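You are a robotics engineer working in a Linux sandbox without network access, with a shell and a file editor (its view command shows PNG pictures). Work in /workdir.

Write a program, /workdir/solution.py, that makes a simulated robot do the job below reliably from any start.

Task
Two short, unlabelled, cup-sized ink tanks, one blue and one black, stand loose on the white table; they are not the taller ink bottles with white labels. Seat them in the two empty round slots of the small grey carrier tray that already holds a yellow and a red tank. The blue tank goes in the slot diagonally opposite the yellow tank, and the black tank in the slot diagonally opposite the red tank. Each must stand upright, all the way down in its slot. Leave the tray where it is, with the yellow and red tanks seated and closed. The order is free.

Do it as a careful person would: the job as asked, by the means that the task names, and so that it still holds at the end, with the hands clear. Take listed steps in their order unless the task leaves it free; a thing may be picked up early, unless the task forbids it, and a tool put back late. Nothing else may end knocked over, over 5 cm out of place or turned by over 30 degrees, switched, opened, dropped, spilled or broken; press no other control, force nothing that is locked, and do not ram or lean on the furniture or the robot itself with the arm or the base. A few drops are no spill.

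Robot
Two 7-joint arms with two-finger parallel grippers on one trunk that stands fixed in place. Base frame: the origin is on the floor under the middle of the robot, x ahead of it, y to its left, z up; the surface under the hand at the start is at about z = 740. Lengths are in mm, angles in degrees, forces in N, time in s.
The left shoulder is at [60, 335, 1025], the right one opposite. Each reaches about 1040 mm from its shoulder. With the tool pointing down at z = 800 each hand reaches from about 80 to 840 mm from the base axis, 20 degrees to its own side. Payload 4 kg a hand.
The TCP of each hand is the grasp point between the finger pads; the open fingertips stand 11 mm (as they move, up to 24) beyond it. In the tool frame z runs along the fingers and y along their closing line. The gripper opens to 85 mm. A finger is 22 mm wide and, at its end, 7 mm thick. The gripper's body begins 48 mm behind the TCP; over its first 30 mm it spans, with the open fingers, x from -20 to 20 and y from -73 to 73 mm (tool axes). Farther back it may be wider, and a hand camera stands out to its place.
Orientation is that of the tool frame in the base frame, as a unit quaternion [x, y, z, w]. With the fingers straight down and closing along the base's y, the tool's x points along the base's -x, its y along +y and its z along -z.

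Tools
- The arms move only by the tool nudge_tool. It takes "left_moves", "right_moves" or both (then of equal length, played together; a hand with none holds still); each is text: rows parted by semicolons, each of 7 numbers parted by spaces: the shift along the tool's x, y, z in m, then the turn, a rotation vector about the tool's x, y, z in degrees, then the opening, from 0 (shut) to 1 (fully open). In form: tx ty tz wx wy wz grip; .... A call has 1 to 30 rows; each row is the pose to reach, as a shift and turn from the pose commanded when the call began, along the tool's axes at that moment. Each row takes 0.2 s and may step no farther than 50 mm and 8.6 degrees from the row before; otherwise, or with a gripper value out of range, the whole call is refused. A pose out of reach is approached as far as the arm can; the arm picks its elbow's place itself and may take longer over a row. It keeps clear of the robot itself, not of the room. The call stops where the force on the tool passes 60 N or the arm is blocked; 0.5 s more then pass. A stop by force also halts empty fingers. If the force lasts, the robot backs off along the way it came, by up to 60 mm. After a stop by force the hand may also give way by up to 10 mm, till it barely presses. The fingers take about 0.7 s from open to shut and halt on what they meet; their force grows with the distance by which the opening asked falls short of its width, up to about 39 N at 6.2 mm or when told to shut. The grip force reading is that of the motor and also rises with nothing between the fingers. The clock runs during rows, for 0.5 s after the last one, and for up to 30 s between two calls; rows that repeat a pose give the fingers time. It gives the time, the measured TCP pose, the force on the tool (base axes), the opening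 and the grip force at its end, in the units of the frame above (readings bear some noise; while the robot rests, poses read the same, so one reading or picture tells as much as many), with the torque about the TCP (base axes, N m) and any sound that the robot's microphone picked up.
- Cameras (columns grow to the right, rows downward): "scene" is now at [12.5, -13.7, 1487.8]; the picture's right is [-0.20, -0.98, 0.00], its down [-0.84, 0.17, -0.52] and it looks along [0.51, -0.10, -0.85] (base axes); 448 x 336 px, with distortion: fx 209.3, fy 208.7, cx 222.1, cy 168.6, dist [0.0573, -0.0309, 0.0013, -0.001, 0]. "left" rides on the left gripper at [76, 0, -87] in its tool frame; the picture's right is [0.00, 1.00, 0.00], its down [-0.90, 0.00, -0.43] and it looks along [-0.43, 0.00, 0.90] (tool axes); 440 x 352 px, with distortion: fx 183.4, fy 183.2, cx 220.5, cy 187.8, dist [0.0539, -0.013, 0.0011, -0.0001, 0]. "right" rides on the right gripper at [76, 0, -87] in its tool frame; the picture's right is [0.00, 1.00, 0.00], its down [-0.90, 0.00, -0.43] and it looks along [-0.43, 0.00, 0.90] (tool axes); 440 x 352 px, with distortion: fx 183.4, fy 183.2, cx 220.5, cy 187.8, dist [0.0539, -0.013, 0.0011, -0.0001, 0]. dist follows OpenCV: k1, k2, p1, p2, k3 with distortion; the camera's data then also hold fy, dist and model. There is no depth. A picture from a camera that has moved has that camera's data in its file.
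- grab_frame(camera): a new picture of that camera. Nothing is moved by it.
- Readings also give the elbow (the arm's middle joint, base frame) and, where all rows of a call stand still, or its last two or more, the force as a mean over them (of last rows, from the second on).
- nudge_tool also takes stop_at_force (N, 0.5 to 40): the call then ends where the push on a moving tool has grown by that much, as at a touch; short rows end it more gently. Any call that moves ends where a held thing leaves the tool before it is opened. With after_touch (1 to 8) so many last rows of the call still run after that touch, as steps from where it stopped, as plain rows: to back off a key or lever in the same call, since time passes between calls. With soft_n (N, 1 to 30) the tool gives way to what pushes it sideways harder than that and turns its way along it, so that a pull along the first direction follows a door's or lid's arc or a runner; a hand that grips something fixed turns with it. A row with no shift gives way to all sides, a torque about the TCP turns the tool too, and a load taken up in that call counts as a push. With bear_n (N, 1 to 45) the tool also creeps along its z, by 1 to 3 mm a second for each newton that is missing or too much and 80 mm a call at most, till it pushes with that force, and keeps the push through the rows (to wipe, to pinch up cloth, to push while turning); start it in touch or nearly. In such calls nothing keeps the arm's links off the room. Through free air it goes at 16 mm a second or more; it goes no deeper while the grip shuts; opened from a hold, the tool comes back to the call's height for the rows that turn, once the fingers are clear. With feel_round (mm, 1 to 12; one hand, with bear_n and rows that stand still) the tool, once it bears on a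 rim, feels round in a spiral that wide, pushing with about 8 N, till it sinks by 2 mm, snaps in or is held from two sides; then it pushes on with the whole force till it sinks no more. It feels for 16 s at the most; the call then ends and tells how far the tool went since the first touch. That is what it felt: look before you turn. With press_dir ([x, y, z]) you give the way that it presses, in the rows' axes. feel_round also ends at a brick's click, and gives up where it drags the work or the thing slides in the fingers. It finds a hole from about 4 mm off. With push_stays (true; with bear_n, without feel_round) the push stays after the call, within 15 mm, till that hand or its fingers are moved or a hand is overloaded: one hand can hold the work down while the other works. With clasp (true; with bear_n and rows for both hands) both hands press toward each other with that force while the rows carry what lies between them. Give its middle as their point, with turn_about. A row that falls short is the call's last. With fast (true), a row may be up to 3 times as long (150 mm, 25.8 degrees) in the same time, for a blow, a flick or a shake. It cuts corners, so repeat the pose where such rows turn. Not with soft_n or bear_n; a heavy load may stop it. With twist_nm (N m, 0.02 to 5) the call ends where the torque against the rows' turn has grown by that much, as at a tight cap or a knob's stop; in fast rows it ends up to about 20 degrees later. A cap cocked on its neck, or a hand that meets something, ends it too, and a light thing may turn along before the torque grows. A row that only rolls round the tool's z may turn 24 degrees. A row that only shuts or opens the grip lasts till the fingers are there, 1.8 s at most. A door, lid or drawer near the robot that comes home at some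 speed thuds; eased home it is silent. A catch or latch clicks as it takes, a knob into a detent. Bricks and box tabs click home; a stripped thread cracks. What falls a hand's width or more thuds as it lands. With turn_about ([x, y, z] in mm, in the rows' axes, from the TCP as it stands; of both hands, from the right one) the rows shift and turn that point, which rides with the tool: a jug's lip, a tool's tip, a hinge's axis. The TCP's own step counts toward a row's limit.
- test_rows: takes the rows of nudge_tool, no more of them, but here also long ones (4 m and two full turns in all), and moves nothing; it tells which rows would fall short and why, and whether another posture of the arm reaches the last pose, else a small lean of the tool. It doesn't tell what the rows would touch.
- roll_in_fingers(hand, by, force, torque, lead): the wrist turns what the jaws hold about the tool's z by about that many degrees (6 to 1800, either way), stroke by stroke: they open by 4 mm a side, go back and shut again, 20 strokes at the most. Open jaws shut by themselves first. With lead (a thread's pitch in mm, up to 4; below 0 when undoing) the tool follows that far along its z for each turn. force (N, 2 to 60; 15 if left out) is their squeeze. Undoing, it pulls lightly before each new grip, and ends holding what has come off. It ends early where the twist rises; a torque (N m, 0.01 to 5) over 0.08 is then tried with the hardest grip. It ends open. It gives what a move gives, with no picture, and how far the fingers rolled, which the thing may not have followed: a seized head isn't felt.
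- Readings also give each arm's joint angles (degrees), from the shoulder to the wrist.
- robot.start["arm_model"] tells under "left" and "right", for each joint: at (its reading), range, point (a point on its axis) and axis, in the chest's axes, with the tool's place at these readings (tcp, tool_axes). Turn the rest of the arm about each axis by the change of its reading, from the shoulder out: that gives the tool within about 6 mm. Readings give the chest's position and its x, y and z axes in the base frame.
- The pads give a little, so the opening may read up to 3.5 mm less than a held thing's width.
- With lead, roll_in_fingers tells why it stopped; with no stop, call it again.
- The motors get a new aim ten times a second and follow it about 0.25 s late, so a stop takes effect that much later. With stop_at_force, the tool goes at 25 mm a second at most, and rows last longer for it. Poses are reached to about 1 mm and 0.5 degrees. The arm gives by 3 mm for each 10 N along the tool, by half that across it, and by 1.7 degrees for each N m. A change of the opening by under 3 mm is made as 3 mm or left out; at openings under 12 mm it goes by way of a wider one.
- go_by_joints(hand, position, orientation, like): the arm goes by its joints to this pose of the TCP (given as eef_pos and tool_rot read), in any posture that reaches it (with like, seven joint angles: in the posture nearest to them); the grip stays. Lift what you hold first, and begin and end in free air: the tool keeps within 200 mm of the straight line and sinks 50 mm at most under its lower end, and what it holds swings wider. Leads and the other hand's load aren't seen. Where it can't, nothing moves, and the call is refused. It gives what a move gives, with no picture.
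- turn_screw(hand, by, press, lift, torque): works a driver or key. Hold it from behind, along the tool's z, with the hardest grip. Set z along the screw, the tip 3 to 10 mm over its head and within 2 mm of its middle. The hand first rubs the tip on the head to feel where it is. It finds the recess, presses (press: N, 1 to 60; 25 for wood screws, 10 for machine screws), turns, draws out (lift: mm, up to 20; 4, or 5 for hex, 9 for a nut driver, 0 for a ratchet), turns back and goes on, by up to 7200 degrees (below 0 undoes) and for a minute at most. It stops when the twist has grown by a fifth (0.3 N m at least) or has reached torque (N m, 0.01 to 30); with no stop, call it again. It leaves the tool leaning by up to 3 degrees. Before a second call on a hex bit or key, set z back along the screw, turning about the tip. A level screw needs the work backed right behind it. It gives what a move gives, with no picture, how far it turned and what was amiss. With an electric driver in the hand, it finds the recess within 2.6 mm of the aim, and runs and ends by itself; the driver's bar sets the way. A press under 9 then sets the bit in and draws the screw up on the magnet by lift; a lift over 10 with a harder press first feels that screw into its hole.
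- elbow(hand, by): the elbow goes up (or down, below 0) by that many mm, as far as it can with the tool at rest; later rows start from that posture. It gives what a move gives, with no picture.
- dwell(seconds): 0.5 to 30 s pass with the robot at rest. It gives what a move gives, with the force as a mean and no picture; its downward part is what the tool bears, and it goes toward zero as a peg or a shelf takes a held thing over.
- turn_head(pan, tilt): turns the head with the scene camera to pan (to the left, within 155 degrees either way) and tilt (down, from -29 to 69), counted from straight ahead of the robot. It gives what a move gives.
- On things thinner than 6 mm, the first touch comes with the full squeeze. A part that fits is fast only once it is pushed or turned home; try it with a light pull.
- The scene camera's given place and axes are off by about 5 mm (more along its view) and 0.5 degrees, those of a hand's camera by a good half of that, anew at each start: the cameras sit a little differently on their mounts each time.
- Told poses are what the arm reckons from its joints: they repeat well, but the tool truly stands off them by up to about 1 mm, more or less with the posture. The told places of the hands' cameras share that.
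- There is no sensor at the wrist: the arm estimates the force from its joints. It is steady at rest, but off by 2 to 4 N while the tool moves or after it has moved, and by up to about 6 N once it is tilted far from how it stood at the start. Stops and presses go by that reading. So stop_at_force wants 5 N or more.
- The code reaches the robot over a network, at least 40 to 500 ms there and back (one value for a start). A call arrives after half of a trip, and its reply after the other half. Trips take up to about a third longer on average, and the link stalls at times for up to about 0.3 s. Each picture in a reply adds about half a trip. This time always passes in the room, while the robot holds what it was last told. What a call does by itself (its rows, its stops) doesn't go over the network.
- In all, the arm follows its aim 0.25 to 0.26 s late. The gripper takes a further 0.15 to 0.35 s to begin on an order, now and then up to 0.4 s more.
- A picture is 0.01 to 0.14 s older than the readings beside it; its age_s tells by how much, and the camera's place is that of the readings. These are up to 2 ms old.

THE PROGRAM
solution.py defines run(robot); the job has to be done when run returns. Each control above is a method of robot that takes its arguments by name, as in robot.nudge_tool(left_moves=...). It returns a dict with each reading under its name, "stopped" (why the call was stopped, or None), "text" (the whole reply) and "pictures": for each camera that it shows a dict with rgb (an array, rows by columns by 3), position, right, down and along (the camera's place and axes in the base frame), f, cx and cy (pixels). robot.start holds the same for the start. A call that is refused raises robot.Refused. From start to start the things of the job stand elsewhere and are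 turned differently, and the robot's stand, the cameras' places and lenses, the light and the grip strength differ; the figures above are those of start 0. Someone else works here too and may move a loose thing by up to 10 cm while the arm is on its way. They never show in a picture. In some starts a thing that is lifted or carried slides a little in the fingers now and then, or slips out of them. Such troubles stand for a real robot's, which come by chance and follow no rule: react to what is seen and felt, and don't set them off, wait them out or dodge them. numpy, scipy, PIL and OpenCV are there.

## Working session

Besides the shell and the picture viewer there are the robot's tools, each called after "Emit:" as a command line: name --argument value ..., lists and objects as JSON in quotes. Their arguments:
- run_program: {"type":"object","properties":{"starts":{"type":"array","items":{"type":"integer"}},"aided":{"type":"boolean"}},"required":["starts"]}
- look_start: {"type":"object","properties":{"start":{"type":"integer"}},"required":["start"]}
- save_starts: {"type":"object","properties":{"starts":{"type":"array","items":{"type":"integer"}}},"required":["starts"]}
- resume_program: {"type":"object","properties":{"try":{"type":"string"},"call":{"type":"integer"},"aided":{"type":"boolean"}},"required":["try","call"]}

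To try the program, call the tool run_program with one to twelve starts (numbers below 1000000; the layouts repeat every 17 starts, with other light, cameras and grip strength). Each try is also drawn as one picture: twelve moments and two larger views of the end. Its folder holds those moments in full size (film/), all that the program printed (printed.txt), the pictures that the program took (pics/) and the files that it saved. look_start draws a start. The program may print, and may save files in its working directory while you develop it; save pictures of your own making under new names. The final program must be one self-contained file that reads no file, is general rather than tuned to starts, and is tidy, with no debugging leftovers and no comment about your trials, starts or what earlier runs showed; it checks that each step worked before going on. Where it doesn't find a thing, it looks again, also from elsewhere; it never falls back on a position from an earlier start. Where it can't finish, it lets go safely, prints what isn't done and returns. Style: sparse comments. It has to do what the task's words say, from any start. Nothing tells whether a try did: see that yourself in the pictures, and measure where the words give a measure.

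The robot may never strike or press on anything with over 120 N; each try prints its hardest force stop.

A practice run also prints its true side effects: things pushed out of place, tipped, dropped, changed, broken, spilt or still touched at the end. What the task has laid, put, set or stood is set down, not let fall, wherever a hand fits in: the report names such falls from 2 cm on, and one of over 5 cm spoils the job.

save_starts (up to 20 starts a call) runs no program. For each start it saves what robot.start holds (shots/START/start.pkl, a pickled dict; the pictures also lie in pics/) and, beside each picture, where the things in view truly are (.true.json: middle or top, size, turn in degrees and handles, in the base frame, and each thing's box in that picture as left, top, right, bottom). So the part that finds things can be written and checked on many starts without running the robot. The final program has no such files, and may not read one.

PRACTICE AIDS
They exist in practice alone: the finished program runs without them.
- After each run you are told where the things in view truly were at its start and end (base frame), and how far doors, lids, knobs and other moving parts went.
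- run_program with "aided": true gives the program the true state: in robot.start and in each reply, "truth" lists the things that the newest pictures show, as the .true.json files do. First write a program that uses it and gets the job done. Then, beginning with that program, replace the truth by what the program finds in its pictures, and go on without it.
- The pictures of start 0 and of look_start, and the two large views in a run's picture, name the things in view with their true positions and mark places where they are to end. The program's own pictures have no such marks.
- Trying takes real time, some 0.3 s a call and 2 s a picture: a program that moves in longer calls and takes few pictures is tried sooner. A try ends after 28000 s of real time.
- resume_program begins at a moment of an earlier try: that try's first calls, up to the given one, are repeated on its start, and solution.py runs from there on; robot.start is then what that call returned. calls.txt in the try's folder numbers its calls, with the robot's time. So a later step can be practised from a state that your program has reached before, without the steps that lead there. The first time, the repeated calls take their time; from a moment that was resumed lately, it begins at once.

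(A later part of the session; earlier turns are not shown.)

```bash
cd /workdir && cat parts/a_geom.py parts/c_plan.py
```

```text
"""Seat the loose blue and black ink tanks in the carrier tray. Units: mm, degrees, N."""
from dataclasses import dataclass, replace
from itertools import product

import cv2
import numpy as np
from scipy import ndimage
from scipy.spatial.transform import Rotation

TABLE = 740.0
FARTHEST, WRIST = 900.0, 310.0
UP = np.array([0.0, 0.0, 1.0])
SIDE = {"left": 1.0, "right": -1.0}
COLOURS = ("blue", "black")

# Tanks and slots are rounded squares in section. Heights count from the foot.
TANK_RADIUS, TANK_SHOULDER, TANK_HEIGHT, LYING_AXIS = 22.0, 68.0, 83.0, 20.5
INK_HALF, INK_HEIGHT, INK_POWER = 18.8, 56.5, 2.45
SLOT_PITCH, SLOT_HALF, SLOT_POWER = 45.0, 22.0, 2.78
SLOT_FLOOR, SLOT_RIM = 3.0, 5.7

# A stance is (x, y, z, az, tilt): the fingers lean from the vertical toward az by tilt, close
# level, and have the camera on the side of az. az is not wrapped, so it tells the wrist's twist.
RISE = np.array([0.0, 0.0, 1.0, 0.0, 0.0])
TILT, GRIP_HEIGHT, SHALLOW, DEEP = 45.0, 52.0, 16.5, 10.0
WIDE, AJAR, EASED = 85.0, 64.0, 54.0
TRAVEL, STANDOFF = TABLE + 135, 85.0
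TIP_AHEAD, TIP_BELOW = 9.8, 25.3  # the lowest edge of the shut fingers, from the TCP at TILT


class Trouble(Exception):
    """A step did not work; the job goes on from a new look."""


def heading(az):
    a = np.radians(az)
    return np.stack([np.cos(a), np.sin(a), 0 * a], -1)


def bearing(v):
    return np.degrees(np.arctan2(v[..., 1], v[..., 0]))


def wrap(angle, period=360.0):
    return (angle + period / 2) % period - period / 2


def spin(axis, angle):
    return Rotation.from_rotvec(np.asarray(axis) * angle, degrees=True).as_matrix()


def apart(a, b):
    return np.linalg.norm(a[..., :2] - b[..., :2], axis=-1)


def ramp(x, zero, one):
    return np.clip((x - zero) / (one - zero), 0, 1)


def stance_at(p, az, back=0.0, rise=0.0, tilt=TILT):
    return np.array([*(p - back * heading(az) + rise * UP), az, tilt], float)


def shifted(stance, ahead, left=0.0):
    return stance + np.array([*(ahead * heading(stance[3]) + left * heading(stance[3] + 90)), 0, 0])


def tool_axes(stances):
    az, tilt = stances[..., 3], np.radians(stances[..., 4:])
    z, y = heading(az) * np.sin(tilt) - UP * np.cos(tilt), heading(az - 90)
    return np.stack([np.cross(y, z), y, z], -1)


def between(stances, step, turn=7.0):
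    path = [stances[0]]
    for a, b in zip(stances, stances[1:]):
        count = int(max(np.linalg.norm((b - a)[:3]) / step, np.linalg.norm((b - a)[3:]) / turn)) + 1
        path += list(np.linspace(a, b, count + 1)[1:])


@dataclass
class Pose:
    p: np.ndarray
    axes: np.ndarray

    @classmethod
    def of(cls, stance):
        return cls(stance[:3], tool_axes(stance))

    def to_base(self, points):
        return self.p + points @ self.axes.T

    def to_local(self, points):
        return (points - self.p) @ self.axes

    def turn_to(self, other):
        return Rotation.from_matrix(self.axes.T @ other.axes).as_rotvec(degrees=True)


CAMERA = Pose(np.array([76.35, 0.0, -86.7]), spin((0, 1, 0), -25.47) @ spin(UP, 90))


@dataclass
class Tank:
    """p is the middle of the foot if it stands; if it lies, p is the middle of the ink and yaw
    points from there to the cap. half is half the width that its ink seems to have."""
    p: np.ndarray
    yaw: float = 0.0
    lying: bool = False
    half: float = INK_HALF

    def spine(self):
        if self.lying:
            return self.p - 28 * heading(self.yaw), heading(self.yaw)
        return self.p, UP

    def cylinders(self):
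        return [(*self.spine(), TANK_RADIUS, TANK_SHOULDER), (*self.spine(), 10.0, TANK_HEIGHT)]

    def balls(self):
        foot, axis = self.spine()
        across = heading(self.yaw + 90)
        balls = [(*(foot + axis * h), r) for h, r in ((22, 22), (36, 22), (50, 22), (74, 10))]
        balls += [(*(foot + axis * 7 + spin(axis, a) @ across * 15), 7) for a in range(0, 360, 45)]
        return np.array(balls)


@dataclass
class Tray:
    """yaw points from the yellow tank to the red one; side tells to which side of it they stand."""
    p: np.ndarray
    yaw: float
    side: float

    def slot(self, colour):
        along, across = {"yellow": (-1, 1), "red": (1, 1), "blue": (1, -1), "black": (-1, -1)}[colour]
        return self.p + SLOT_PITCH / 2 * (along * heading(self.yaw)
                                          + across * self.side * heading(self.yaw + 90))

    def entry(self, colour):
        """The az at which the fingers stay clear of the neighbours, with blue going in first."""
        return wrap(self.yaw + self.side * {"blue": 50, "black": 45}[colour])

    def cylinders(self):
        return ([(self.slot(c), UP, TANK_RADIUS, 98.0) for c in ("yellow", "red")]
                + [(self.slot(c), UP, 24.0, SLOT_RIM) for c in COLOURS])


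def hand_balls(width):
    """The hand as balls (x, y, z, radius) in the tool frame; the first is its camera."""
    tip, half = 11 + 57 * (np.cos(np.arcsin(0.652 - (WIDE - width) / 114)) - 0.758), width / 2
    balls = [(76, 0, -100, 32), (0, 0, -110, 40), (0, 0, -155, 46), (0, 0, -210, 48), (0, 0, -270, 52)]
    for s in (-1, 1):
        balls += [(x, s * (half + 3.5), tip - z, 4) for x in (-7, 0, 7) for z in (4, 13)]
        balls += [(x, s * (half + 6), tip - 26, 8) for x in (-4, 4)]
        balls += [(x, s * (half + 16), tip - 50, 14) for x in (-3, 3)]
        balls += [(0, s * (34 + half / 2.2), -66, 20), (0, s * 18, -70, 24)]
    return np.array(balls, float)


# ---------------------------------------------------------------- planning

def shoulder(hand):
    return np.array([60.0, 335.0 * SIDE[hand], 1025.0])


def natural_az(hand, p):
    return bearing(p - shoulder(hand))


def reach(hand, stances):
    """About how many mm the arm has to spare; the wrist twists farther inward than outward."""
    wrist = stances[..., :3] - WRIST * tool_axes(stances)[..., 2]
    span = np.linalg.norm(wrist - shoulder(hand), axis=-1)
    twist = -SIDE[hand] * (stances[..., 3] - natural_az(hand, wrist))
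    return np.min([715 - span, span - 242, 3 * (twist + 140), 3 * (190 - twist)], 0)


def placed(stances, balls):
    return stances[:, None, :3] + np.einsum("nij,mj->nmi", tool_axes(stances), balls[:, :3])


def gap(stances, balls, cylinders):
    """For each stance, the least distance of balls that ride on the tool to the cylinders."""
    centres, least = placed(stances, balls), np.full((len(stances), len(balls)), 100.0)
    for foot, axis, radius, height in cylinders:
        along = (centres - foot) @ axis
        radial = np.linalg.norm(centres - foot - along[..., None] * axis, axis=-1) - radius
        axial = abs(along - height / 2) - height / 2
        outside = np.hypot(np.maximum(radial, 0), np.maximum(axial, 0))
        least = np.minimum(least, outside + np.minimum(np.maximum(radial, axial), 0) - balls[:, 3])
    return least.min(1)


def headroom(stances, balls):
    return (placed(stances, balls)[..., 2] - balls[:, 3] - TABLE).min(1)


def in_hand(tank, grip):
    balls = tank.balls()
    return np.column_stack([Pose.of(grip).to_local(balls[:, :3]), balls[:, 3]])


class Desk:
    """The table's extent and whatever else is on it: space that no view sees the table through.

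    Tall and white things escape that, so the hand also stays this side of the tray's far end."""

    LOW, HIGH, STEP = np.array([330.0, -560.0]), np.array([1020.0, 620.0]), 6.0

    def __init__(self, views, tray, tanks):
        patch = Patch(views, self.LOW, self.HIGH, self.STEP)
        self.xy, self.far_end = patch.xy, tray.p[0] + SLOT_PITCH
        seen = ndimage.binary_opening(patch.table() > 0.5, iterations=2)
        labels, _ = ndimage.label(seen)
        cells = np.argwhere(labels == np.bincount(labels[seen], minlength=1).argmax())
        top = np.zeros(seen.shape, np.uint8)
        cv2.fillConvexPoly(top, cv2.convexHull(cells[:, ::-1].astype(np.int32)), 1)
        self.inland = self.STEP * (ndimage.distance_transform_edt(top) - ndimage.distance_transform_edt(1 - top))
        solid = []
        for height in np.arange(2, 18) * self.STEP:
            shown, visible = patch.layers("table", height)
            solid.append((shown.max(0) < 0.7) & (visible.sum(0) > 1.5) & (self.inland > 8))
        solid = np.dstack(solid)
        known = apart(self.xy, tray.p) < 75
        for tank in tanks:
            foot, axis = tank.spine()
            for along in (15, 42, 68):
                known |= apart(self.xy, foot + axis * along) < 38
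        solid[known] = False
        solid = np.dstack([solid[..., :1], solid[..., :1], np.logical_or.accumulate(solid[..., ::-1], 2)[..., ::-1]])
        self.free = self.STEP * ndimage.distance_transform_edt(~solid)

    def cells(self, points):
        return np.moveaxis((points[..., :2] - self.LOW) / self.STEP, -1, 0)

    def from_edge(self, points):
        return ndimage.map_coordinates(self.inland, self.cells(points), order=1, mode="nearest")

    def from_clutter(self, points):
        level = (points[..., 2] - TABLE) / self.STEP
        free = ndimage.map_coordinates(self.free, [*self.cells(points), level], order=1, mode="nearest")
        return np.hypot(free, self.STEP * np.maximum(level - self.free.shape[2], 0))

    def too_far(self, stances, balls):
        return np.maximum((placed(stances, balls)[..., 0] + balls[:, 3]).max(1) - self.far_end, 0)

    def crowding(self, stances, balls):
        room = (self.from_clutter(placed(stances, balls)) - balls[:, 3]).min(1)
        return np.maximum(10 - room, 0) + 5 * self.too_far(stances, balls)

    def drawn_in(self, stance):
        return stance - np.array([self.too_far(stance[None], hand_balls(WIDE))[0], 0, 0, 0, 0])


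@dataclass
class Plan:
    """grip and end are the stances in which the tank is taken and stands again; path joins them."""
    hand: str
    grip: np.ndarray
    path: list
    end: np.ndarray
    to_tray: bool


class Planner:
    """Ways to take one tank a step nearer to its slot, the best first."""

    def __init__(self, desk, tray, tanks, colour, main):
        self.desk, self.tray, self.colour, self.main = desk, tray, colour, main
        self.tank = tanks[colour]
        self.others = [tank for c, tank in tanks.items() if c != colour]
        self.things = tray.cylinders() + [c for tank in self.others for c in tank.cylinders()]

    def grips(self, hand, backs, tilts):
        tank, natural = self.tank, natural_az(hand, self.tank.p)
        if tank.lying:
            foot, axis = tank.spine()
            grips = np.array([stance_at(foot + axis * 38, tank.yaw + turn, rise=9.5, tilt=tilt)
                              for turn, tilt in product((-360, -180, 0, 180, 360), tilts)])
            cost = 0.2 * abs(grips[:, 3] - natural) + abs(grips[:, 4] - tilts[0])
        else:
            first = natural + wrap(tank.yaw + 45 - natural, 7.5)
            grips = np.array([stance_at(tank.p, first + turn, back, GRIP_HEIGHT)
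                              for turn, back in product(np.arange(-90, 91, 7.5), backs)])
            cost = (0.4 * abs(grips[:, 3] - natural) + 0.5 * abs(wrap(grips[:, 3] - tank.yaw - 45, 90))
                    + apart(grips, tank.p))
        balls = np.vstack([hand_balls(AJAR), hand_balls(41)])
        clear = np.min([gap(grips + RISE * rise, balls, self.things) for rise in (0, 15, 30, 50)], 0)
        spare = np.minimum(reach(hand, grips), reach(hand, grips + RISE * 80))
        cost += 6 * np.maximum(12 - clear, 0) + np.maximum(40 - spare, 0) + 2 * self.desk.crowding(grips, balls)
        usable = (clear > -2) & (spare > 0) & (headroom(grips, balls) > 0)
        return [(c, hand, grip) for c, grip in zip(cost[usable], grips[usable])]

    def spots(self):
        """Bare places in easy reach of the main hand and out of its way at the tray, the nearest first."""
        xy = self.desk.xy[::3, ::3].reshape(-1, 2)
        spots = np.column_stack([xy, np.full(len(xy), TABLE)])
        good = (self.desk.from_edge(spots) > 60) & (self.desk.from_clutter(spots + 15 * UP) > 45)
        good &= spots[:, 0] < self.tray.p[0] - 90
        good &= reach(self.main, np.array([stance_at(p, natural_az(self.main, p), rise=80) for p in spots])) > 70
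        for colour, back in product(COLOURS, (0, 60, 120)):
            good &= apart(spots, self.tray.slot(colour) - back * heading(self.tray.entry(colour))) > 125
        for tank in self.others:
            good &= apart(spots, tank.p) > 115
        spots, chosen = spots[good], []
        for p in spots[np.argsort(apart(spots, self.tank.p))]:
            if all(apart(p, q) > 45 for q in chosen):
                chosen.append(p)
        return chosen

    def route(self, hand, grip, end):
        """The best way in the air from grip to end: low, short, over the table and clear of things."""
        tank = in_hand(self.tank, grip)
        balls = np.vstack([hand_balls(41), tank])
        ends = np.array([grip, end])
        needed = min(8, gap(ends + RISE * 15, balls, self.things).min() - 1.5)
        across = bearing(end - grip) + 90
        vias = [grip + part * (end - grip) + np.array([*(aside * heading(across)), 0, 0])
                for part, aside in product((0.25, 0.5, 0.75), (-160, -100, -50, 50, 100, 160))]
        vias += [shifted(grip, *(70 * heading(a)[:2])) for a in range(0, 360, 45)]
        best = (np.inf, None)
        for lift, via in product((30, 55, 110), [(grip + end) / 2] + vias):
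            keys = np.array([grip, via, end]) + RISE * lift
            path = between(keys, 10)
            cost = apart(path[1:], path[:-1]).sum() + 6 * lift
            if cost >= best[0] or reach(hand, path).min() < 0 or headroom(path, balls).min() < 8:
                continue
            clear = gap(path, balls, self.things)
            cost += (2 * self.desk.crowding(path, balls).sum() + np.maximum(25 - clear, 0).sum()
                     + np.maximum(50 - self.desk.from_edge(path), 0).sum()
                     + 2 * np.maximum(85 - apart(placed(path, tank)[:, 1], self.tray.p), 0).sum())
            if clear.min() >= needed and cost < best[0]:
                best = (cost, list(keys))
        return best[1]

    def transfers(self, grips, ends_for, to_tray=False):
        for _, hand, grip in sorted(grips, key=lambda g: g[0])[:8]:
            ends = np.array(ends_for(hand, grip)).reshape(-1, 5)
            balls = np.vstack([hand_balls(AJAR), in_hand(self.tank, grip)])
            usable = (reach(hand, ends) > 5) & (gap(ends, balls, self.things) > 6)
            for end in ends[usable & (headroom(ends, hand_balls(AJAR)) > 0)][:3]:
                path = self.route(hand, grip, end)
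                if path:
                    yield Plan(hand, grip, path, end, to_tray)
                    break

    def plans(self, to_tray):
        spots, hands = self.spots(), list(SIDE)
        foot, axis = self.tank.spine()

        def before_slot(hand, grip):
            return [shifted(seat_stance(self.tray, self.colour), -STANDOFF)]

        def standing(hand, grip):
            tilt = grip[4] + 90 * self.tank.lying
            offset = tool_axes(np.array([0, 0, 0, 0, tilt])) @ Pose.of(grip).to_local(foot)
            return [stance_at(p, natural_az(hand, p) + turn, offset[0], -offset[2], tilt)
                    for p, turn in product(spots, (0, 30, -30))]

        def lying_handier(hand, grip):
            flip = wrap(self.tank.yaw - grip[3])
            ends = [(np.array([*p[:2], grip[2], grip[3] + turn, grip[4]]), turn)
                    for p, turn in product(spots, range(-180, 181, 30))]
            return [end for end, turn in ends if any(
                reach(h, np.array([*end[:3], end[3] + flip + full, -25])) > 40
                for h, full in product(hands, (-360, 0, 360)))]

        if not self.tank.lying:
            if to_tray:
                yield from self.transfers(self.grips(self.main, [SHALLOW], ()), before_slot, True)
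            spots = [p for p in spots if apart(p, foot) > 40]
            yield from self.transfers([(cost + 60 * (h != self.main), h, grip) for hand in hands for cost, h, grip
                                       in self.grips(hand, [DEEP, SHALLOW], ())], standing)
        else:
            yield from self.transfers([g for hand in hands for g in self.grips(hand, (), (-25, -32, -18))
                                       if abs(wrap(g[2][3] - self.tank.yaw)) < 90], standing)
            yield from self.transfers([g for hand in hands for g in self.grips(hand, (), (20, 40, 0, -20, -40))],
                                      lying_handier)


def seat_stance(tray, colour):
    return stance_at(np.append(tray.slot(colour)[:2], TABLE), tray.entry(colour), SHALLOW, GRIP_HEIGHT)


def in_the_way(tank, tray, colour):
    """Whether a loose tank is where the hand works while it seats the tank of this colour."""
    seat = seat_stance(tray, colour)
    balls = np.vstack([hand_balls(AJAR), in_hand(Tank(np.append(tray.slot(colour)[:2], TABLE)), seat)])
    return gap(between([shifted(seat, -STANDOFF - 25), seat], 10), balls, tank.cylinders()).min() < 12
```

```bash
cd /workdir && cat parts/b_vision.py
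```

```text
# ---------------------------------------------------------------- seeing

def sample(image, uv):
    flat = uv.reshape(-1, 2).astype(np.float32)
    rows = np.pad(flat, ((0, -len(flat) % 1024), (0, 0))).reshape(-1, 1024, 2)
    return cv2.remap(image, rows, None, cv2.INTER_LINEAR).ravel()[:len(flat)].reshape(uv.shape[:-1])


class View:
    """A hand camera's picture, with maps of what its pixels look like.

    mount is the camera's shift and turn against its told pose."""

    def __init__(self, picture, told, width, mount):
        self.pic, self.told, self.mount = picture, told, mount
        axes = told.axes @ CAMERA.axes.T
        self.tool = Pose(told.p - axes @ CAMERA.p, axes)
        self.clear = self.unhidden(hand_balls(width)[1:])
        rgb = picture["rgb"].astype(np.float32) + 1
        light = rgb.min(2)
        lit = (self.clear > 0) & (light >= np.percentile(light[self.clear > 0], 60))
        rgb /= np.median(rgb[lit], 0)
        r, g, b = rgb.transpose(2, 0, 1)
        low, high = rgb.min(2), rgb.max(2)
        level = cv2.morphologyEx(cv2.blur(low, (5, 5)), cv2.MORPH_CLOSE, np.ones((51, 51), np.uint8))
        level = np.maximum(cv2.blur(level, (15, 15)), 0.3)
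        tint, value = (high - low) / (high + 0.09), high / level
        bluish = ramp((b - r) / (b + r + 0.12), 0.12, 0.28)

        def filled(mask, size):
            return cv2.morphologyEx(mask.astype(np.float32), cv2.MORPH_CLOSE, np.ones((size, size), np.uint8))

        blue = filled(bluish * ramp(b, 0.2, 0.3), 3)
        colourless = ramp(tint, 0.4, 0.25) * (1 - bluish)
        maps = {
            "blue": blue,
            "blue top": blue,
            "black": filled(colourless * ramp(value, 0.58, 0.32), 3),
            "black top": filled(colourless * ramp(value, 0.36, 0.2), 5),
            "yellow": ramp((g - b) / (g + b + 0.12), 0.2, 0.4) * ramp(g / r, 0.62, 0.75),
            "red": ramp((r - g) / (r + g + 0.12), 0.25, 0.4),
            "grey": ramp(value, 0.8, 0.6) * ramp(value, 0.12, 0.22) * ramp(tint, 0.3, 0.18),
            "table": ndimage.minimum_filter((low > 0.62 * level) & (cv2.blur(tint, (3, 3)) < 0.22) & (low > 0.25), 3),
            "shade": r,
            "light": rgb.mean(2) ** 2,
        }
        self.maps = {key: image.astype(np.float32) for key, image in maps.items()}

    def unhidden(self, balls):
        mask = np.ones(self.pic["rgb"].shape[:2], np.float32)
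        mask[:2] = mask[-2:] = mask[:, :2] = mask[:, -2:] = 0
        shell = np.array([d for d in product((-1, 0, 1), repeat=3) if any(d)], float)
        shell /= np.linalg.norm(shell, axis=1, keepdims=True)
        for ball in balls:
            uv = self.project(self.tool.to_base(ball[:3] + shell * (1.1 * ball[3] + 3)))
            uv = uv[uv[:, 0] > -1e3]
            if len(uv) > 2:
                cv2.fillConvexPoly(mask, cv2.convexHull(uv.round().astype(np.int32)), 0)
        return mask

    def camera(self, mount=None):
        mount = self.mount if mount is None else mount
        return Pose(self.told.to_base(mount[:3]), self.told.axes @ spin(mount[3:], 1))

    def project(self, points, mount=None):
        local = self.camera(mount).to_local(points)
        depth = np.maximum(local[..., 2], 1e-3)
        x, y = local[..., 0] / depth, local[..., 1] / depth
        k1, k2, p1, p2, k3 = self.pic["dist"]
        r2 = np.minimum(x * x + y * y, 4.0)
        gain = 1 + r2 * (k1 + r2 * (k2 + r2 * k3))
        u = self.pic["f"] * (x * gain + 2 * p1 * x * y + p2 * (r2 + 2 * x * x)) + self.pic["cx"]
        v = self.pic["fy"] * (y * gain + 2 * p2 * x * y + p1 * (r2 + 2 * y * y)) + self.pic["cy"]
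        return np.where((r2 < 4.0)[..., None], np.stack([u, v], -1), -1e4)

    def read(self, key, points):
        """A map's values at points in space, and whether they are in sight."""
        uv = self.project(points)
        seen = sample(self.clear, uv)
        return seen * sample(self.maps[key], uv), seen


class Patch:
    """A grid over part of the table on which views are laid over each other."""

    def __init__(self, views, low, high, step):
        self.views, self.step = views, step
        self.xy = np.stack(np.meshgrid(*(np.arange(a, b, step) for a, b in zip(low[:2], high[:2])),
                                       indexing="ij"), -1)
        span = np.arange(-round(72 / step), round(72 / step) + 1) * step
        self.offsets = np.stack(np.meshgrid(span, span, indexing="ij"), -1)

    def layers(self, key, height):
        points = np.dstack([self.xy, np.full(self.xy.shape[:2], TABLE + height)])
        return map(np.array, zip(*(view.read(key, points) for view in self.views)))

    def plane(self, key, height):
        shown, seen = self.layers(key, height)
        return shown.sum(0) / np.maximum(seen.sum(0), min(2, len(self.views)))

    def table(self):
        shown, _ = self.layers("table", 0)
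        return shown.max(0)

    def match(self, plane, kernel):
        return cv2.filter2D(plane, -1, kernel.astype(np.float32), borderType=cv2.BORDER_CONSTANT)

    def ring(self, inner, outer):
        r = np.linalg.norm(self.offsets, axis=-1)
        inside = (r >= inner) & (r <= outer)
        return inside / inside.sum()

    def box(self, yaw, start, end, half, hollow=0):
        along, across = self.offsets @ heading(yaw)[:2], self.offsets @ heading(yaw + 90)[:2]
        depth = np.minimum(np.minimum(along - start, end - along), half - abs(across))
        inside = (depth >= 0) & (depth <= (hollow or half))
        return inside / inside.sum()

    def best(self, score, height=0.0):
        cell = np.unravel_index(score.argmax(), score.shape)
        return float(score[cell]), np.append(self.xy[cell], TABLE + height)

    def find_tray(self):
        grey = self.plane("grey", 4)
        planes = {"yellow": self.plane("yellow", 32), "red": self.plane("red", 42)}
        planes.update({c: np.maximum(grey, self.plane(c, 50)) for c in COLOURS})
        discs = {c: np.maximum(self.match(plane, self.ring(0, 17)), 0) for c, plane in planes.items()}
        found = []
        for yaw, side in product(range(-180, 180, 6), (1, -1)):
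            tray = Tray(np.zeros(3), yaw, side)
            at = {c: np.roll(disc, -np.round(tray.slot(c)[:2] / self.step).astype(int), (0, 1))
                  for c, disc in discs.items()}
            score, p = self.best(np.sqrt(at["yellow"] * at["red"]) * (0.3 + 0.35 * (at["blue"] + at["black"])))
            found.append((score, replace(tray, p=p)))
        return max(found, key=lambda f: f[0])

    def find_tank(self, colour, tray, ruled_out=()):
        """Best match on the table, standing or lying; bottles fail by their label and their height."""
        flat, ink, cap = (self.plane(colour, h) for h in (LYING_AXIS, 47, 79))
        from_tray = apart(self.xy, tray.p)
        likely = np.maximum(ramp(self.match(self.table(), self.ring(28, 48)), 0.3, 0.55), from_tray < 60)
        likely *= 0.5 + 0.5 * ramp(np.linalg.norm(self.xy, axis=-1), FARTHEST + 40, FARTHEST)
        for p in ruled_out:
            likely *= apart(self.xy, p) > 30
        capped = self.match(cap, self.ring(0, 7))
        standing = (0.45 * self.match(self.plane(colour + " top", 50), self.ring(0, 17))
                    + 0.25 * self.match(flat, self.ring(0, 14)) + 0.3 * capped
                    - self.match(ink ** 2, self.ring(25, 35))
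                    - 0.3 * self.match(self.plane(colour, 125) ** 2, self.ring(0, 8)))
        score, p = self.best(likely * standing)
        found = [(score, Tank(p))]
        off_tray = np.min([apart(self.xy, tray.slot(c)) for c in COLOURS + ("yellow", "red")], 0) > 28
        for yaw in range(-180, 180, 5):
            body = self.match(flat, self.box(yaw, -25, 25, 18))
            body *= 0.5 + 0.5 * ramp(self.match(flat, self.box(yaw, 49, 56, 8)), 0.05, 0.45)
            around = self.match(flat ** 2, 0.5 * self.box(yaw, 31, 44, 18) + self.box(yaw, -40, 68, 32, 9))
            score, p = self.best(likely * off_tray * (body - around - 0.2 * capped), LYING_AXIS)
            found.append((score, Tank(p, yaw, True)))
        return max(found, key=lambda f: f[0])


def rounded_square(half, power, yaw, count=64):
    """Points of the outline and their outward normals."""
    d = heading(np.arange(count) * 360 / count)
    points = half * d / (abs(d) ** power).sum(1, keepdims=True) ** (1 / power)
    normals = np.sign(d) * abs(d) ** (power - 1)
    turn = spin(UP, yaw).T
    return points @ turn, normals / np.linalg.norm(normals, axis=1, keepdims=True) @ turn


def find_edges(image, uv, ahead, counted, reach):
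    """Near each pixel, the edge that is dark inside and light outside, and how far it is trusted."""
    steps = np.arange(-reach, reach + 0.01, 0.25)
    normal = (ahead - uv)[:, ::-1] * (-1, 1)
    normal /= np.linalg.norm(normal, axis=1, keepdims=True) + 1e-9
    line = uv[:, None] + steps[:, None] * normal[:, None]
    light, dark = (sample(image, line + s * normal[:, None]) for s in (0.8, -0.8))
    rise, contrast = light - dark, (light - dark) / (light + 0.2)
    peak = (contrast * (1 - 0.3 * (steps / reach) ** 2)).argmax(1)
    near = rise * (abs(steps - steps[peak, None]) <= 1.8)
    weight = np.maximum(near - 0.6 * near.max(1, keepdims=True), 0)
    shift = (weight * steps).sum(1) / (weight.sum(1) + 1e-9)
    trust = counted * ramp(contrast.max(1), 0.06, 0.2) * (abs(steps[peak]) < reach)
    return uv + shift[:, None] * normal, normal, trust


def fit_edges(outlines, start, spread, reaches=(6, 4, 3, 2.5, 2.5)):
    """Fit parameters, each within about its spread of its start, so that outlines lie on edges.

    outlines(x) lists (image, pixels, pixels a little farther anticlockwise, which count). Returns
    the parameters and, for each outline, the share of its counted points that found their edge."""
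    start, spread, z = np.array(start, float), np.array(spread, float), np.zeros(len(start))
    for reach in reaches:
        drawn = outlines(start + z * spread)
        edges, normals, trust = map(np.concatenate, zip(*(find_edges(*o, reach) for o in drawn)))

        def misses(z):
            return ((np.vstack([o[1] for o in outlines(start + z * spread)]) - edges) * normals).sum(1)

        miss = misses(z)
        slope = np.column_stack([misses(z + 0.01 * e) - miss for e in np.eye(len(z))]) / 0.01
        step = 0 * z
        for scale in reach / np.array([2, 4, 6, 6, 6]):
            weight = 4 * trust / (1 + ((miss + slope @ step) / scale) ** 2)
            step = -np.linalg.solve(slope.T * weight @ slope + np.eye(len(z)), slope.T * weight @ miss + z)
        z = z + step
    hits = np.split((abs(misses(z)) < 0.8) & (trust > 0.3), np.cumsum([len(o[1]) for o in drawn])[:-1])
    return start + z * spread, [hit.sum() / max(o[3].sum(), 12) for hit, o in zip(hits, drawn)]


def level_outline(view, key, points, normals, counted, mount=None):
    uv, ahead = (view.project(p, mount) for p in (points, points + np.cross(UP, normals)))
    return view.maps[key], uv, ahead, counted & (sample(view.clear, uv) > 0.9)


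def finger_outline(view, mount):
    """The corner, the end and the lower edge of the wide open pads."""
    points, ahead = [], []
    for s in (-1, 1):
        points += [(9.5, s * y, 11) for y in np.linspace(44, 48, 5)]
        points += [(x, s * 42.6, 11) for x in np.linspace(-5, 5, 6)]
        points += [(-11, s * 42.6, z) for z in np.linspace(-16, 3, 10)]
        ahead += [(0, -1, 0)] * 5 + [(-s, 0, 0)] * 6 + [(0, 0, -s)] * 10
    points = np.array(points)
    uv, ahead = (view.project(view.tool.to_base(p), mount) for p in (points, points + ahead))
    return view.maps["light"], uv, ahead, np.ones(len(points), bool)


def tray_outline(view, tray, feet, mount=None):
    """The outer wall of the two slots where it shows against the table; tanks at feet may hide it."""
    eye, parts = view.camera(mount).p, []
    for colour in COLOURS:
        p, n = rounded_square(SLOT_HALF, SLOT_POWER, tray.yaw)
        p = p + tray.slot(colour)
        p[:, 2] += SLOT_RIM * ramp(((p - eye) * n).sum(1), -1, 1)
        local = (p - tray.p) @ spin(UP, tray.yaw)
        free = (tray.side * local[:, 1] < -12) & ((abs(local[:, 0]) > 5) | (abs(local[:, 1]) > 38))
        for foot, height in product([tray.slot("yellow"), tray.slot("red"), *feet], range(6, 80, 10)):
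            crossing = eye + (p - eye) * ((foot[2] + height - eye[2]) / (p[:, 2:] - eye[2]))
            free &= apart(crossing, foot) > (25 if height < TANK_SHOULDER else 15)
        parts.append((p, n, free))
    return level_outline(view, "light", *map(np.concatenate, zip(*parts)), mount)


def calibrate(views, tray, feet):
    """The tray's place and the camera's mount, from the slots and the fingers in several views."""
    def outlines(x):
        return ([tray_outline(view, replace(tray, p=x[:3], yaw=x[3]), feet, x[4:]) for view in views]
                + [finger_outline(view, x[4:]) for view in views])

    x, shares = fit_edges(outlines, [*tray.p[:2], TABLE, tray.yaw, *np.zeros(6)],
                          (8, 8, 0.7, 10, 1.5, 1.5, 2, 0.3, 0.3, 0.3), (9, 7, 5, 4, 3, 2.5, 2.5))
    return replace(tray, p=x[:3], yaw=x[3]), x[4:], np.mean(shares[:len(views)])


def fit_tray(view, tray, feet):
    def moved(x):
        return replace(tray, p=np.append(x[:2], tray.p[2]), yaw=x[2])

    x, shares = fit_edges(lambda x: [tray_outline(view, moved(x), feet)], [*tray.p[:2], tray.yaw], (3, 3, 1.5))
    return moved(x), shares[0]


def fit_tank(view, colour, tank, half_spread=0.5):
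    """Place and yaw of a standing tank from the outline of its ink seen from above, and how well
    outline and colour fit."""
    eye = view.camera().p

    def outlines(x):
        points, normals = rounded_square(x[3], INK_POWER, x[2])
        points = points + (x[0], x[1], tank.p[2] + INK_HEIGHT)
        at_cap = eye + (points - eye) * ((tank.p[2] + 80 - eye[2]) / (points[0, 2] - eye[2]))
        return [level_outline(view, "shade", points, normals, apart(at_cap, x) > 11)]

    fits = [fit_edges(outlines, (*tank.p[:2], tank.yaw + turn, tank.half), (4, 4, 30, half_spread))
            for turn in (0, 30, 60)]
    x, shares = max(fits, key=lambda f: f[1][0])
    foot = np.append(x[:2], tank.p[2])
    inked, seen = view.read(colour + " top", foot + UP * INK_HEIGHT + 14 * heading(np.arange(0, 360, 10)))
    return Tank(foot, wrap(x[2], 90), half=x[3]), shares[0] * ramp(inked.sum() / max(seen.sum(), 12), 0.2, 0.5)




def still_there(view, colour, tank):
    if not tank.lying:
        seen, fit = fit_tank(view, colour, tank)
        return fit > 0.2 and apart(seen.p, tank.p) < 6
    ink = [tank.p + along * heading(tank.yaw) + across * heading(tank.yaw + 90)
           for along, across in product(range(-18, 19, 6), range(-12, 13, 4))]
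    inked, seen = view.read(colour, np.array(ink))
    return inked.sum() > 0.4 * max(seen.sum(), 12)
```

```bash
cd /workdir && cat parts/z_dev.py knock.py sub.py sl.py lg.sh; ./lg.sh 016_start1 | tail -40; tail -30 runs/016_start1/full.txt | cut -c1-400
```

```text
# ---- development wrapper
import pickle, sys, time, traceback
np.set_printoptions(precision=1, suppress=True, linewidth=200)
_run = run
_N = {'blue': 'sealed cyan ink tank', 'black': 'sealed black ink tank'}


class _Proxy:
    def __init__(s, r):
        s.r, s.start, s.Refused, s.T, s.n, s.t = r, r.start, r.Refused, {}, 0, 0
        s.f = open('full.txt', 'w'); s.pics = []

    def log(s, *a):
        print(*a, file=s.f, flush=True)

    def __getattr__(s, name):
        def call(**k):
            s.n += 1
            o = getattr(s.r, name)(**k)
            for t in o.get('truth') or []: s.T[t['name']] = t
            if name == 'nudge_tool':
                h = 'left' if 'left_moves' in k else 'right'; s.t = o['time_s']
                extra = [l[:160] for l in o['text'].split('\n') if not l.startswith(('left_', 'right_', 'time_s', 'chest', 'head', 'stopped', 'left joints', 'right joints'))]
                s.log('    #%d' % s.n, s.t, h[0], len(k[h + '_moves'].split(';')), np.array(o[h + '_eef_pos']), 'F', np.array(o[h + '_force']), 'w', o[h + '_grip_width'], 'q', np.round(o[h + '_joint angles']).astype(int), 'e', np.round(o[h + '_elbow']).astype(int), (o['stopped'] or '')[:75], extra or '')
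            elif name == 'grab_frame':
                s.log('    #%d' % s.n, 'pic', len(s.pics), [(c, s.T[n]['centre'], s.T[n]['yaw'], s.T[n]['tilt']) for c, n in _N.items() if n in s.T])
            elif name == 'test_rows':
                s.log('    #%d' % s.n, name, o['text'][:300].replace('\n', ' | '))
            else:
                h = k['hand']; s.log('    #%d' % s.n, name, h[0], np.array(o[h + '_eef_pos']), 'q', np.round(o[h + '_joint angles']).astype(int))
            return o
        return call


def _spy(owner, name, P, show):
    f = getattr(owner, name) if owner else globals()[name]

    def g(*a, **k):
        r = f(*a, **k)
        P.log(name, show(r, *a))
        return r
    setattr(owner, name, g) if owner else globals().__setitem__(name, g)


def run(robot):
    P = _Proxy(robot)
    _spy(None, 'fit_tank', P, lambda r, *a: (a[1], r[0].p, round(r[0].yaw), round(float(r[0].half), 2), round(float(r[1]), 2)))
    _spy(None, 'fit_tray', P, lambda r, *a: (r[0].p, round(r[0].yaw, 1), round(float(r[1]), 2)))
    _spy(None, 'calibrate', P, lambda r, *a: (r[0].p, round(r[0].yaw, 1), r[1], round(float(r[2]), 2)))
    _spy(Patch, 'find_tank', P, lambda r, *a: (a[1], round(r[0], 2), r[1]))
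    _spy(Patch, 'find_tray', P, lambda r, *a: (round(r[0], 2), r[1]))
    _spy(Job, 'plan', P, lambda r, *a: (a[1], r[1]))
    _spy(Arm, 'touch_down', P, lambda r, *a: (round(float(r), 1), 'expected', round(float(a[1]), 1)))
    _spy(Job, 'approach', P, lambda r, *a: round(float(r), 1))
    _spy(Job, 'feel', P, lambda r, *a: round(float(r), 1))
    _spy(None, 'still_there', P, lambda r, *a: (a[1], r))
    look = Arm.look

    def logged(self):
        v = look(self)
        P.pics.append(dict(pic=v.pic, told=(v.told.p, v.told.axes), width=self.width, mount=v.mount, hand=self.hand, T=dict(P.T), by=[f.name for f in traceback.extract_stack()[-5:-1]], n=P.n))
        return v
    Arm.look = logged
    plain = print
    globals()['print'] = lambda *a, **k: plain(*a, **k) if k else (plain('%.0fs' % P.t, *a), plain('>>>', *a, file=P.f))
    try:
        _run(P)
    finally:
        pickle.dump(P.pics, open('views.pkl', 'wb'))

_work = Job.work
def _w(self):
    P = self.main.robot
    for a in self.arms.values(): a.rest()
    a = self.arms['right']; a.look_from(np.array([450, -50, 1050, 0, 25.])); a.look_from(np.array([620, 0, 1050, 0, 35.]))
    rng = np.random.default_rng(int(sum(P.start['right_joint angles']) * 10) % 1000 + SEED)
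    for c in COLOURS:
        p = np.array([*P.T[_N[c]]['centre'][:2], TABLE]); o = np.array(P.T[_N[COLOURS[1 - COLOURS.index(c)]]]['centre'])
        a = self.use(self.arms['left' if p[1] > 150 else 'right']); a.grip(0)
        for _ in range(100):
            d = rng.uniform(-180, 180); q = p + 90 * heading(d)
            tx = P.T['ink tank holder']['centre']
            if tx[0] - 250 < q[0] < tx[0] - 30 and apart(q, np.array(tx)) > 100 and apart(q, o) > 70 and apart(p - 30 * heading(d), o) > 70: break
        s = stance_at(p - 25 * heading(d), natural_az(a.hand, p), TIP_AHEAD, 76 + TIP_BELOW)
        a.travel(s + RISE * 40); a.go(s); a.go(s + np.append(68 * heading(d), (0, 0)), step=10); a.lift_to(TRAVEL + 40); a.look(); a.grip(WIDE)
        P.log('knocked', c, d, P.T[_N[c]])
    self.use(self.arms['right']).rest()
    _work(self)
Job.work = _w
SEED = 0
def sub(f,a,b):
    s=open(f).read(); assert s.count(a)==1,(f,a,s.count(a)); open(f,'w').write(s.replace(a,b))
A='parts/a_geom.py';B='parts/b_vision.py';C='parts/c_plan.py';D='parts/d_job.py';Z='parts/z_dev.py'
import sys,re,glob
for f in sorted(glob.glob('runs/%s*/full.txt'%sys.argv[1])):
    out=[];L=open(f).read().split('\n')
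    for i,l in enumerate(L):
        if l.startswith('plan'): out.append('\n  '+re.search(r"'(\w+)'",l)[1]+' '+re.search("hand='(.)",l)[1]+(' T' if 'to_tray=True' in l else ' -')+' tilt'+re.search(r"grip=array\(\[(.*?)\]",l)[1].split(',')[4].strip())
        elif l.startswith('fit_tray'): out.append('[h%s f%s tray%s]'%(*L[i-1].strip(')').split(', ')[-2:],l.strip(')').split(', ')[-1]))
        elif l.startswith('approach'): out.append('s'+l.split()[1])
        elif l.startswith('feel'): out[-1]='F'+l.split()[1]
        elif l.startswith('touch_down'): out.append('t'+l.split('(')[1].split(',')[0])
        elif l.startswith('>>> T') and 'is seated' not in l: out.append('<'+l[18:70]+'>')
    print(f.split('/')[1],' '.join(out))
#!/bin/sh
# lg.sh run [from] [to] : compact log of manipulation
grep -vE '^    #[0-9]+ ([0-9.]+ [lr] .*\]  *$|go_by|elbow|test_rows every)|^find_t|^still_there.*True' runs/$1/full.txt | sed -E 's/array//g; s/np.float64//g; s/ +/ /g; s/Tank\(p=//; s/lying=//; s/path=.*end=/end=/; s/ q \[[^]]*\]//; s/stopped in row ([0-9]+) .*force on the tool.*/TOUCH \1/; s/\.0([],)])/\1/g; s/[][(),]//g; s/'"'"'//g' | awk '/ pic /{k=$0; sub(/.* pic [0-9]+/,"",k); if(k==last) next; last=k} {print}' | cut -c1-${W:-150} | sed -n "${2:-1},${3:-400}p"
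 #4 pic 0 blue 543 117 782 -86 0 black 665 -137 782 23 0
 #16 pic 2 blue 538 177 759 161 91 black 665 -137 782 23 0
knocked blue 82.89428533160412 {name: sealed cyan ink tank centre: 538 177 759 size: 41 41 83 yaw: 161 tilt: 91 foot_top_z: 737 782}
 #23 pic 3 blue 538 177 759 161 91 black 683 -195 759 14 91
knocked black -80.14473737339308 {name: sealed black ink tank centre: 683 -195 759 size: 41 41 83 yaw: 14 tilt: 91 foot_top_z: 737 782}
calibrate 798.9 -48.8 740.8 0.4 -0.1 -0.  -0.6 -0.2 -0.2 0.2 1
plan blue Planhand=left grip=537.1 176.  770.  95.  -25.  end=555.  163.1 778.  -19.1 65.  to_tray=False
 #94 184.3 l 22 555.6 163.2 781.5 F -1.6 -1.5 -0.3 w 39.7 e  412 167 1188 TOUCH 17
 #96 187.2 l 11 555.3 163. 781.5 F -1.1 0.3 -1.  w 39.7 e  414 168 1185 TOUCH 6
touch_down 781.5 expected 778.1
 #99 193.1 l 14 549.7 175.4 881.4 F -2. -0.3 -0.6 w 64.3 e  392 441 1258 left hand out of reach approached as far as the arm can: row 3 row 3: joint 4
>>> Trying again: the left hand stopped short: out of reach
 #101 196.1 l 13 548.1 179. 883.  F -2. 0.3 -1.4 w 64.3 e  405 501 1195 left hand out of reach approached as far as the arm can: row 3 row 3: joint 4 
>>> Stopped: the left hand stopped short: out of reach
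>>> Not done: the blue tank is not seated.
>>> Not done: the black tank is not seated.
    #78 152.4 l 20 [536.8 176.4 875. ] F [-1.  -0.6 -1.5] w 85.1 q [ 14  35  18  99 -45  55 -65] e [ 298  275 1368]  
    #79 pic 17 [('blue', [538.0, 177.0, 759.0], 161.0, 91), ('black', [683.0, -195.0, 759.0], 14.0, 91)]
still_there ('blue', np.True_)
    #80 154.2 l 2 [537.1 175.5 875.2] F [-0.6 -1.  -0.2] w 64.3 q [ 14  35  18  99 -45  54 -66] e [ 297  274 1368]  
    #81 159.6 l 24 [536.7 175.7 769.7] F [-0.8 -0.8  0.4] w 64.3 q [ 10  46  12 103 -54  42 -53] e [ 360  281 1316]  
    #82 161.2 l 2 [537.1 175.9 770.1] F [-0.9 -1.3 -0.3] w 39.7 q [ 11  46  12 103 -55  42 -52] e [ 359  278 1316]  
    #83 162.5 l 4 [536.8 175.9 799.8] F [ 0.  -2.9 -1.9] w 39.7 q [ 12  43  14 103 -52  46 -56] e [ 341  275 1334]  
    #84 164.3 l 6 [540.7 173.1 801.6] F [-2.1  0.6 -1.1] w 39.7 q [ 25  44  22  94 -33  50 -62] e [ 328  210 1326]  
    #85 166.1 l 6 [543.  171.  802.7] F [-1.5 -0.3 -2.5] w 39.7 q [ 37  44  26  94 -19  45 -61] e [ 298  156 1325]  
    #86 167.9 l 6 [545.7 169.1 803.9] F [-2.9  0.1 -2.4] w 39.7 q [ 50  43  32 104  -7  29 -59] e [ 251  110 1328]  
    #87 169.7 l 6 [548.7 167.6 805. ] F [-2.1  0.9 -2.3] w 39.7 q [ 62  46  41 119   1   2 -57] e [ 207   65 1317]  
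    #88 171.4 l 6 [552.1 165.4 806.6] F [-2.9 -0.2 -1.2] w 39.7 q [ 65  55  46 135   4 -39 -51] e [ 211   18 1264]  
    #89 173.4 l 6 [554.7 163.5 807.5] F [-1.3 -0.4 -1.3] w 39.7 q [ 50  71  42 144   5 -91 -41] e [ 325   31 1157]  
    #90 elbow l [554.7 163.3 807.6] q [ 50  71  42 144   5 -90 -41]
    #91 177.0 l 3 [555.2 162.6 808.2] F [-1.4 -0.7 -2.5] w 39.7 q [ 49  71  42 144   6 -92 -41] e [ 328   33 1156]  
    #92 elbow l [555.3 162.5 808.3] q [ 26  62  10 143   3 -89  -9]
    #93 180.2 l 3 [554.9 163.4 808.4] F [-1.1 -1.5 -1.3] w 39.7 q [ 26  62  11 143   2 -89  -9] e [ 395  173 1224]  
    #94 184.3 l 22 [555.6 163.2 781.5] F [-1.6 -1.5 -0.3] w 39.7 q [ 26  67  10 141   2 -93  -9] e [ 412  167 1188] stopped in row 17 (left hand): the force on the tool changed by as much as  
    #95 185.5 l 3 [555.7 163.1 784.7] F [-2.1 -1.1 -2.3] w 39.7 q [ 26  66  10 141   2 -92  -9] e [ 410  168 1192]  
    #96 187.2 l 11 [555.3 163.  781.5] F [-1.1  0.3 -1. ] w 39.7 q [ 25  68  10 141   2 -94  -9] e [ 414  168 1185] stopped in row 6 (left hand): the force on the tool changed by as much as w 
touch_down (781.5, 'expected', 778.1)
    #97 188.6 l 2 [554.8 163.3 781.3] F [-1.6 -0.7 -0.8] w 64.3 q [ 25  67  10 141   2 -93  -9] e [ 413  169 1188]  
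    #98 190.6 l 7 [555.9 163.  874.8] F [-1.6 -0.7 -2.1] w 64.3 q [ 18  47   0 145   2 -76   0] e [ 353  241 1314]  
    #99 193.1 l 14 [549.7 175.4 881.4] F [-2.  -0.3 -0.6] w 64.3 q [-17  57 -48 145 -14 -77  40] e [ 392  441 1258]  ['left hand out of reach, approached as far as the arm can: row 3 (row 3: joint 4 at its end (1 is at the shoulder); short by 18.0 mm and 2.0 degrees)']
>>> Trying again: the left hand stopped short: out of reach
    #100 194.3 l 3 [549.6 175.3 881.4] F [-2.1 -0.3 -0.5] w 64.3 q [-17  57 -48 145 -14 -77  40] e [ 392  441 1258]  
    #101 196.1 l 13 [548.1 179.  883. ] F [-2.   0.3 -1.4] w 64.3 q [-25  67 -63 145 -20 -82  56] e [ 405  501 1195]  ['left hand out of reach, approached as far as the arm can: row 3 (row 3: joint 4 at its end (1 is at the shoulder); short by 30.0 mm and 4.0 degrees)']
>>> Stopped: the left hand stopped short: out of reach
>>> Not done: the blue tank is not seated.
>>> Not done: the black tank is not seated.
```

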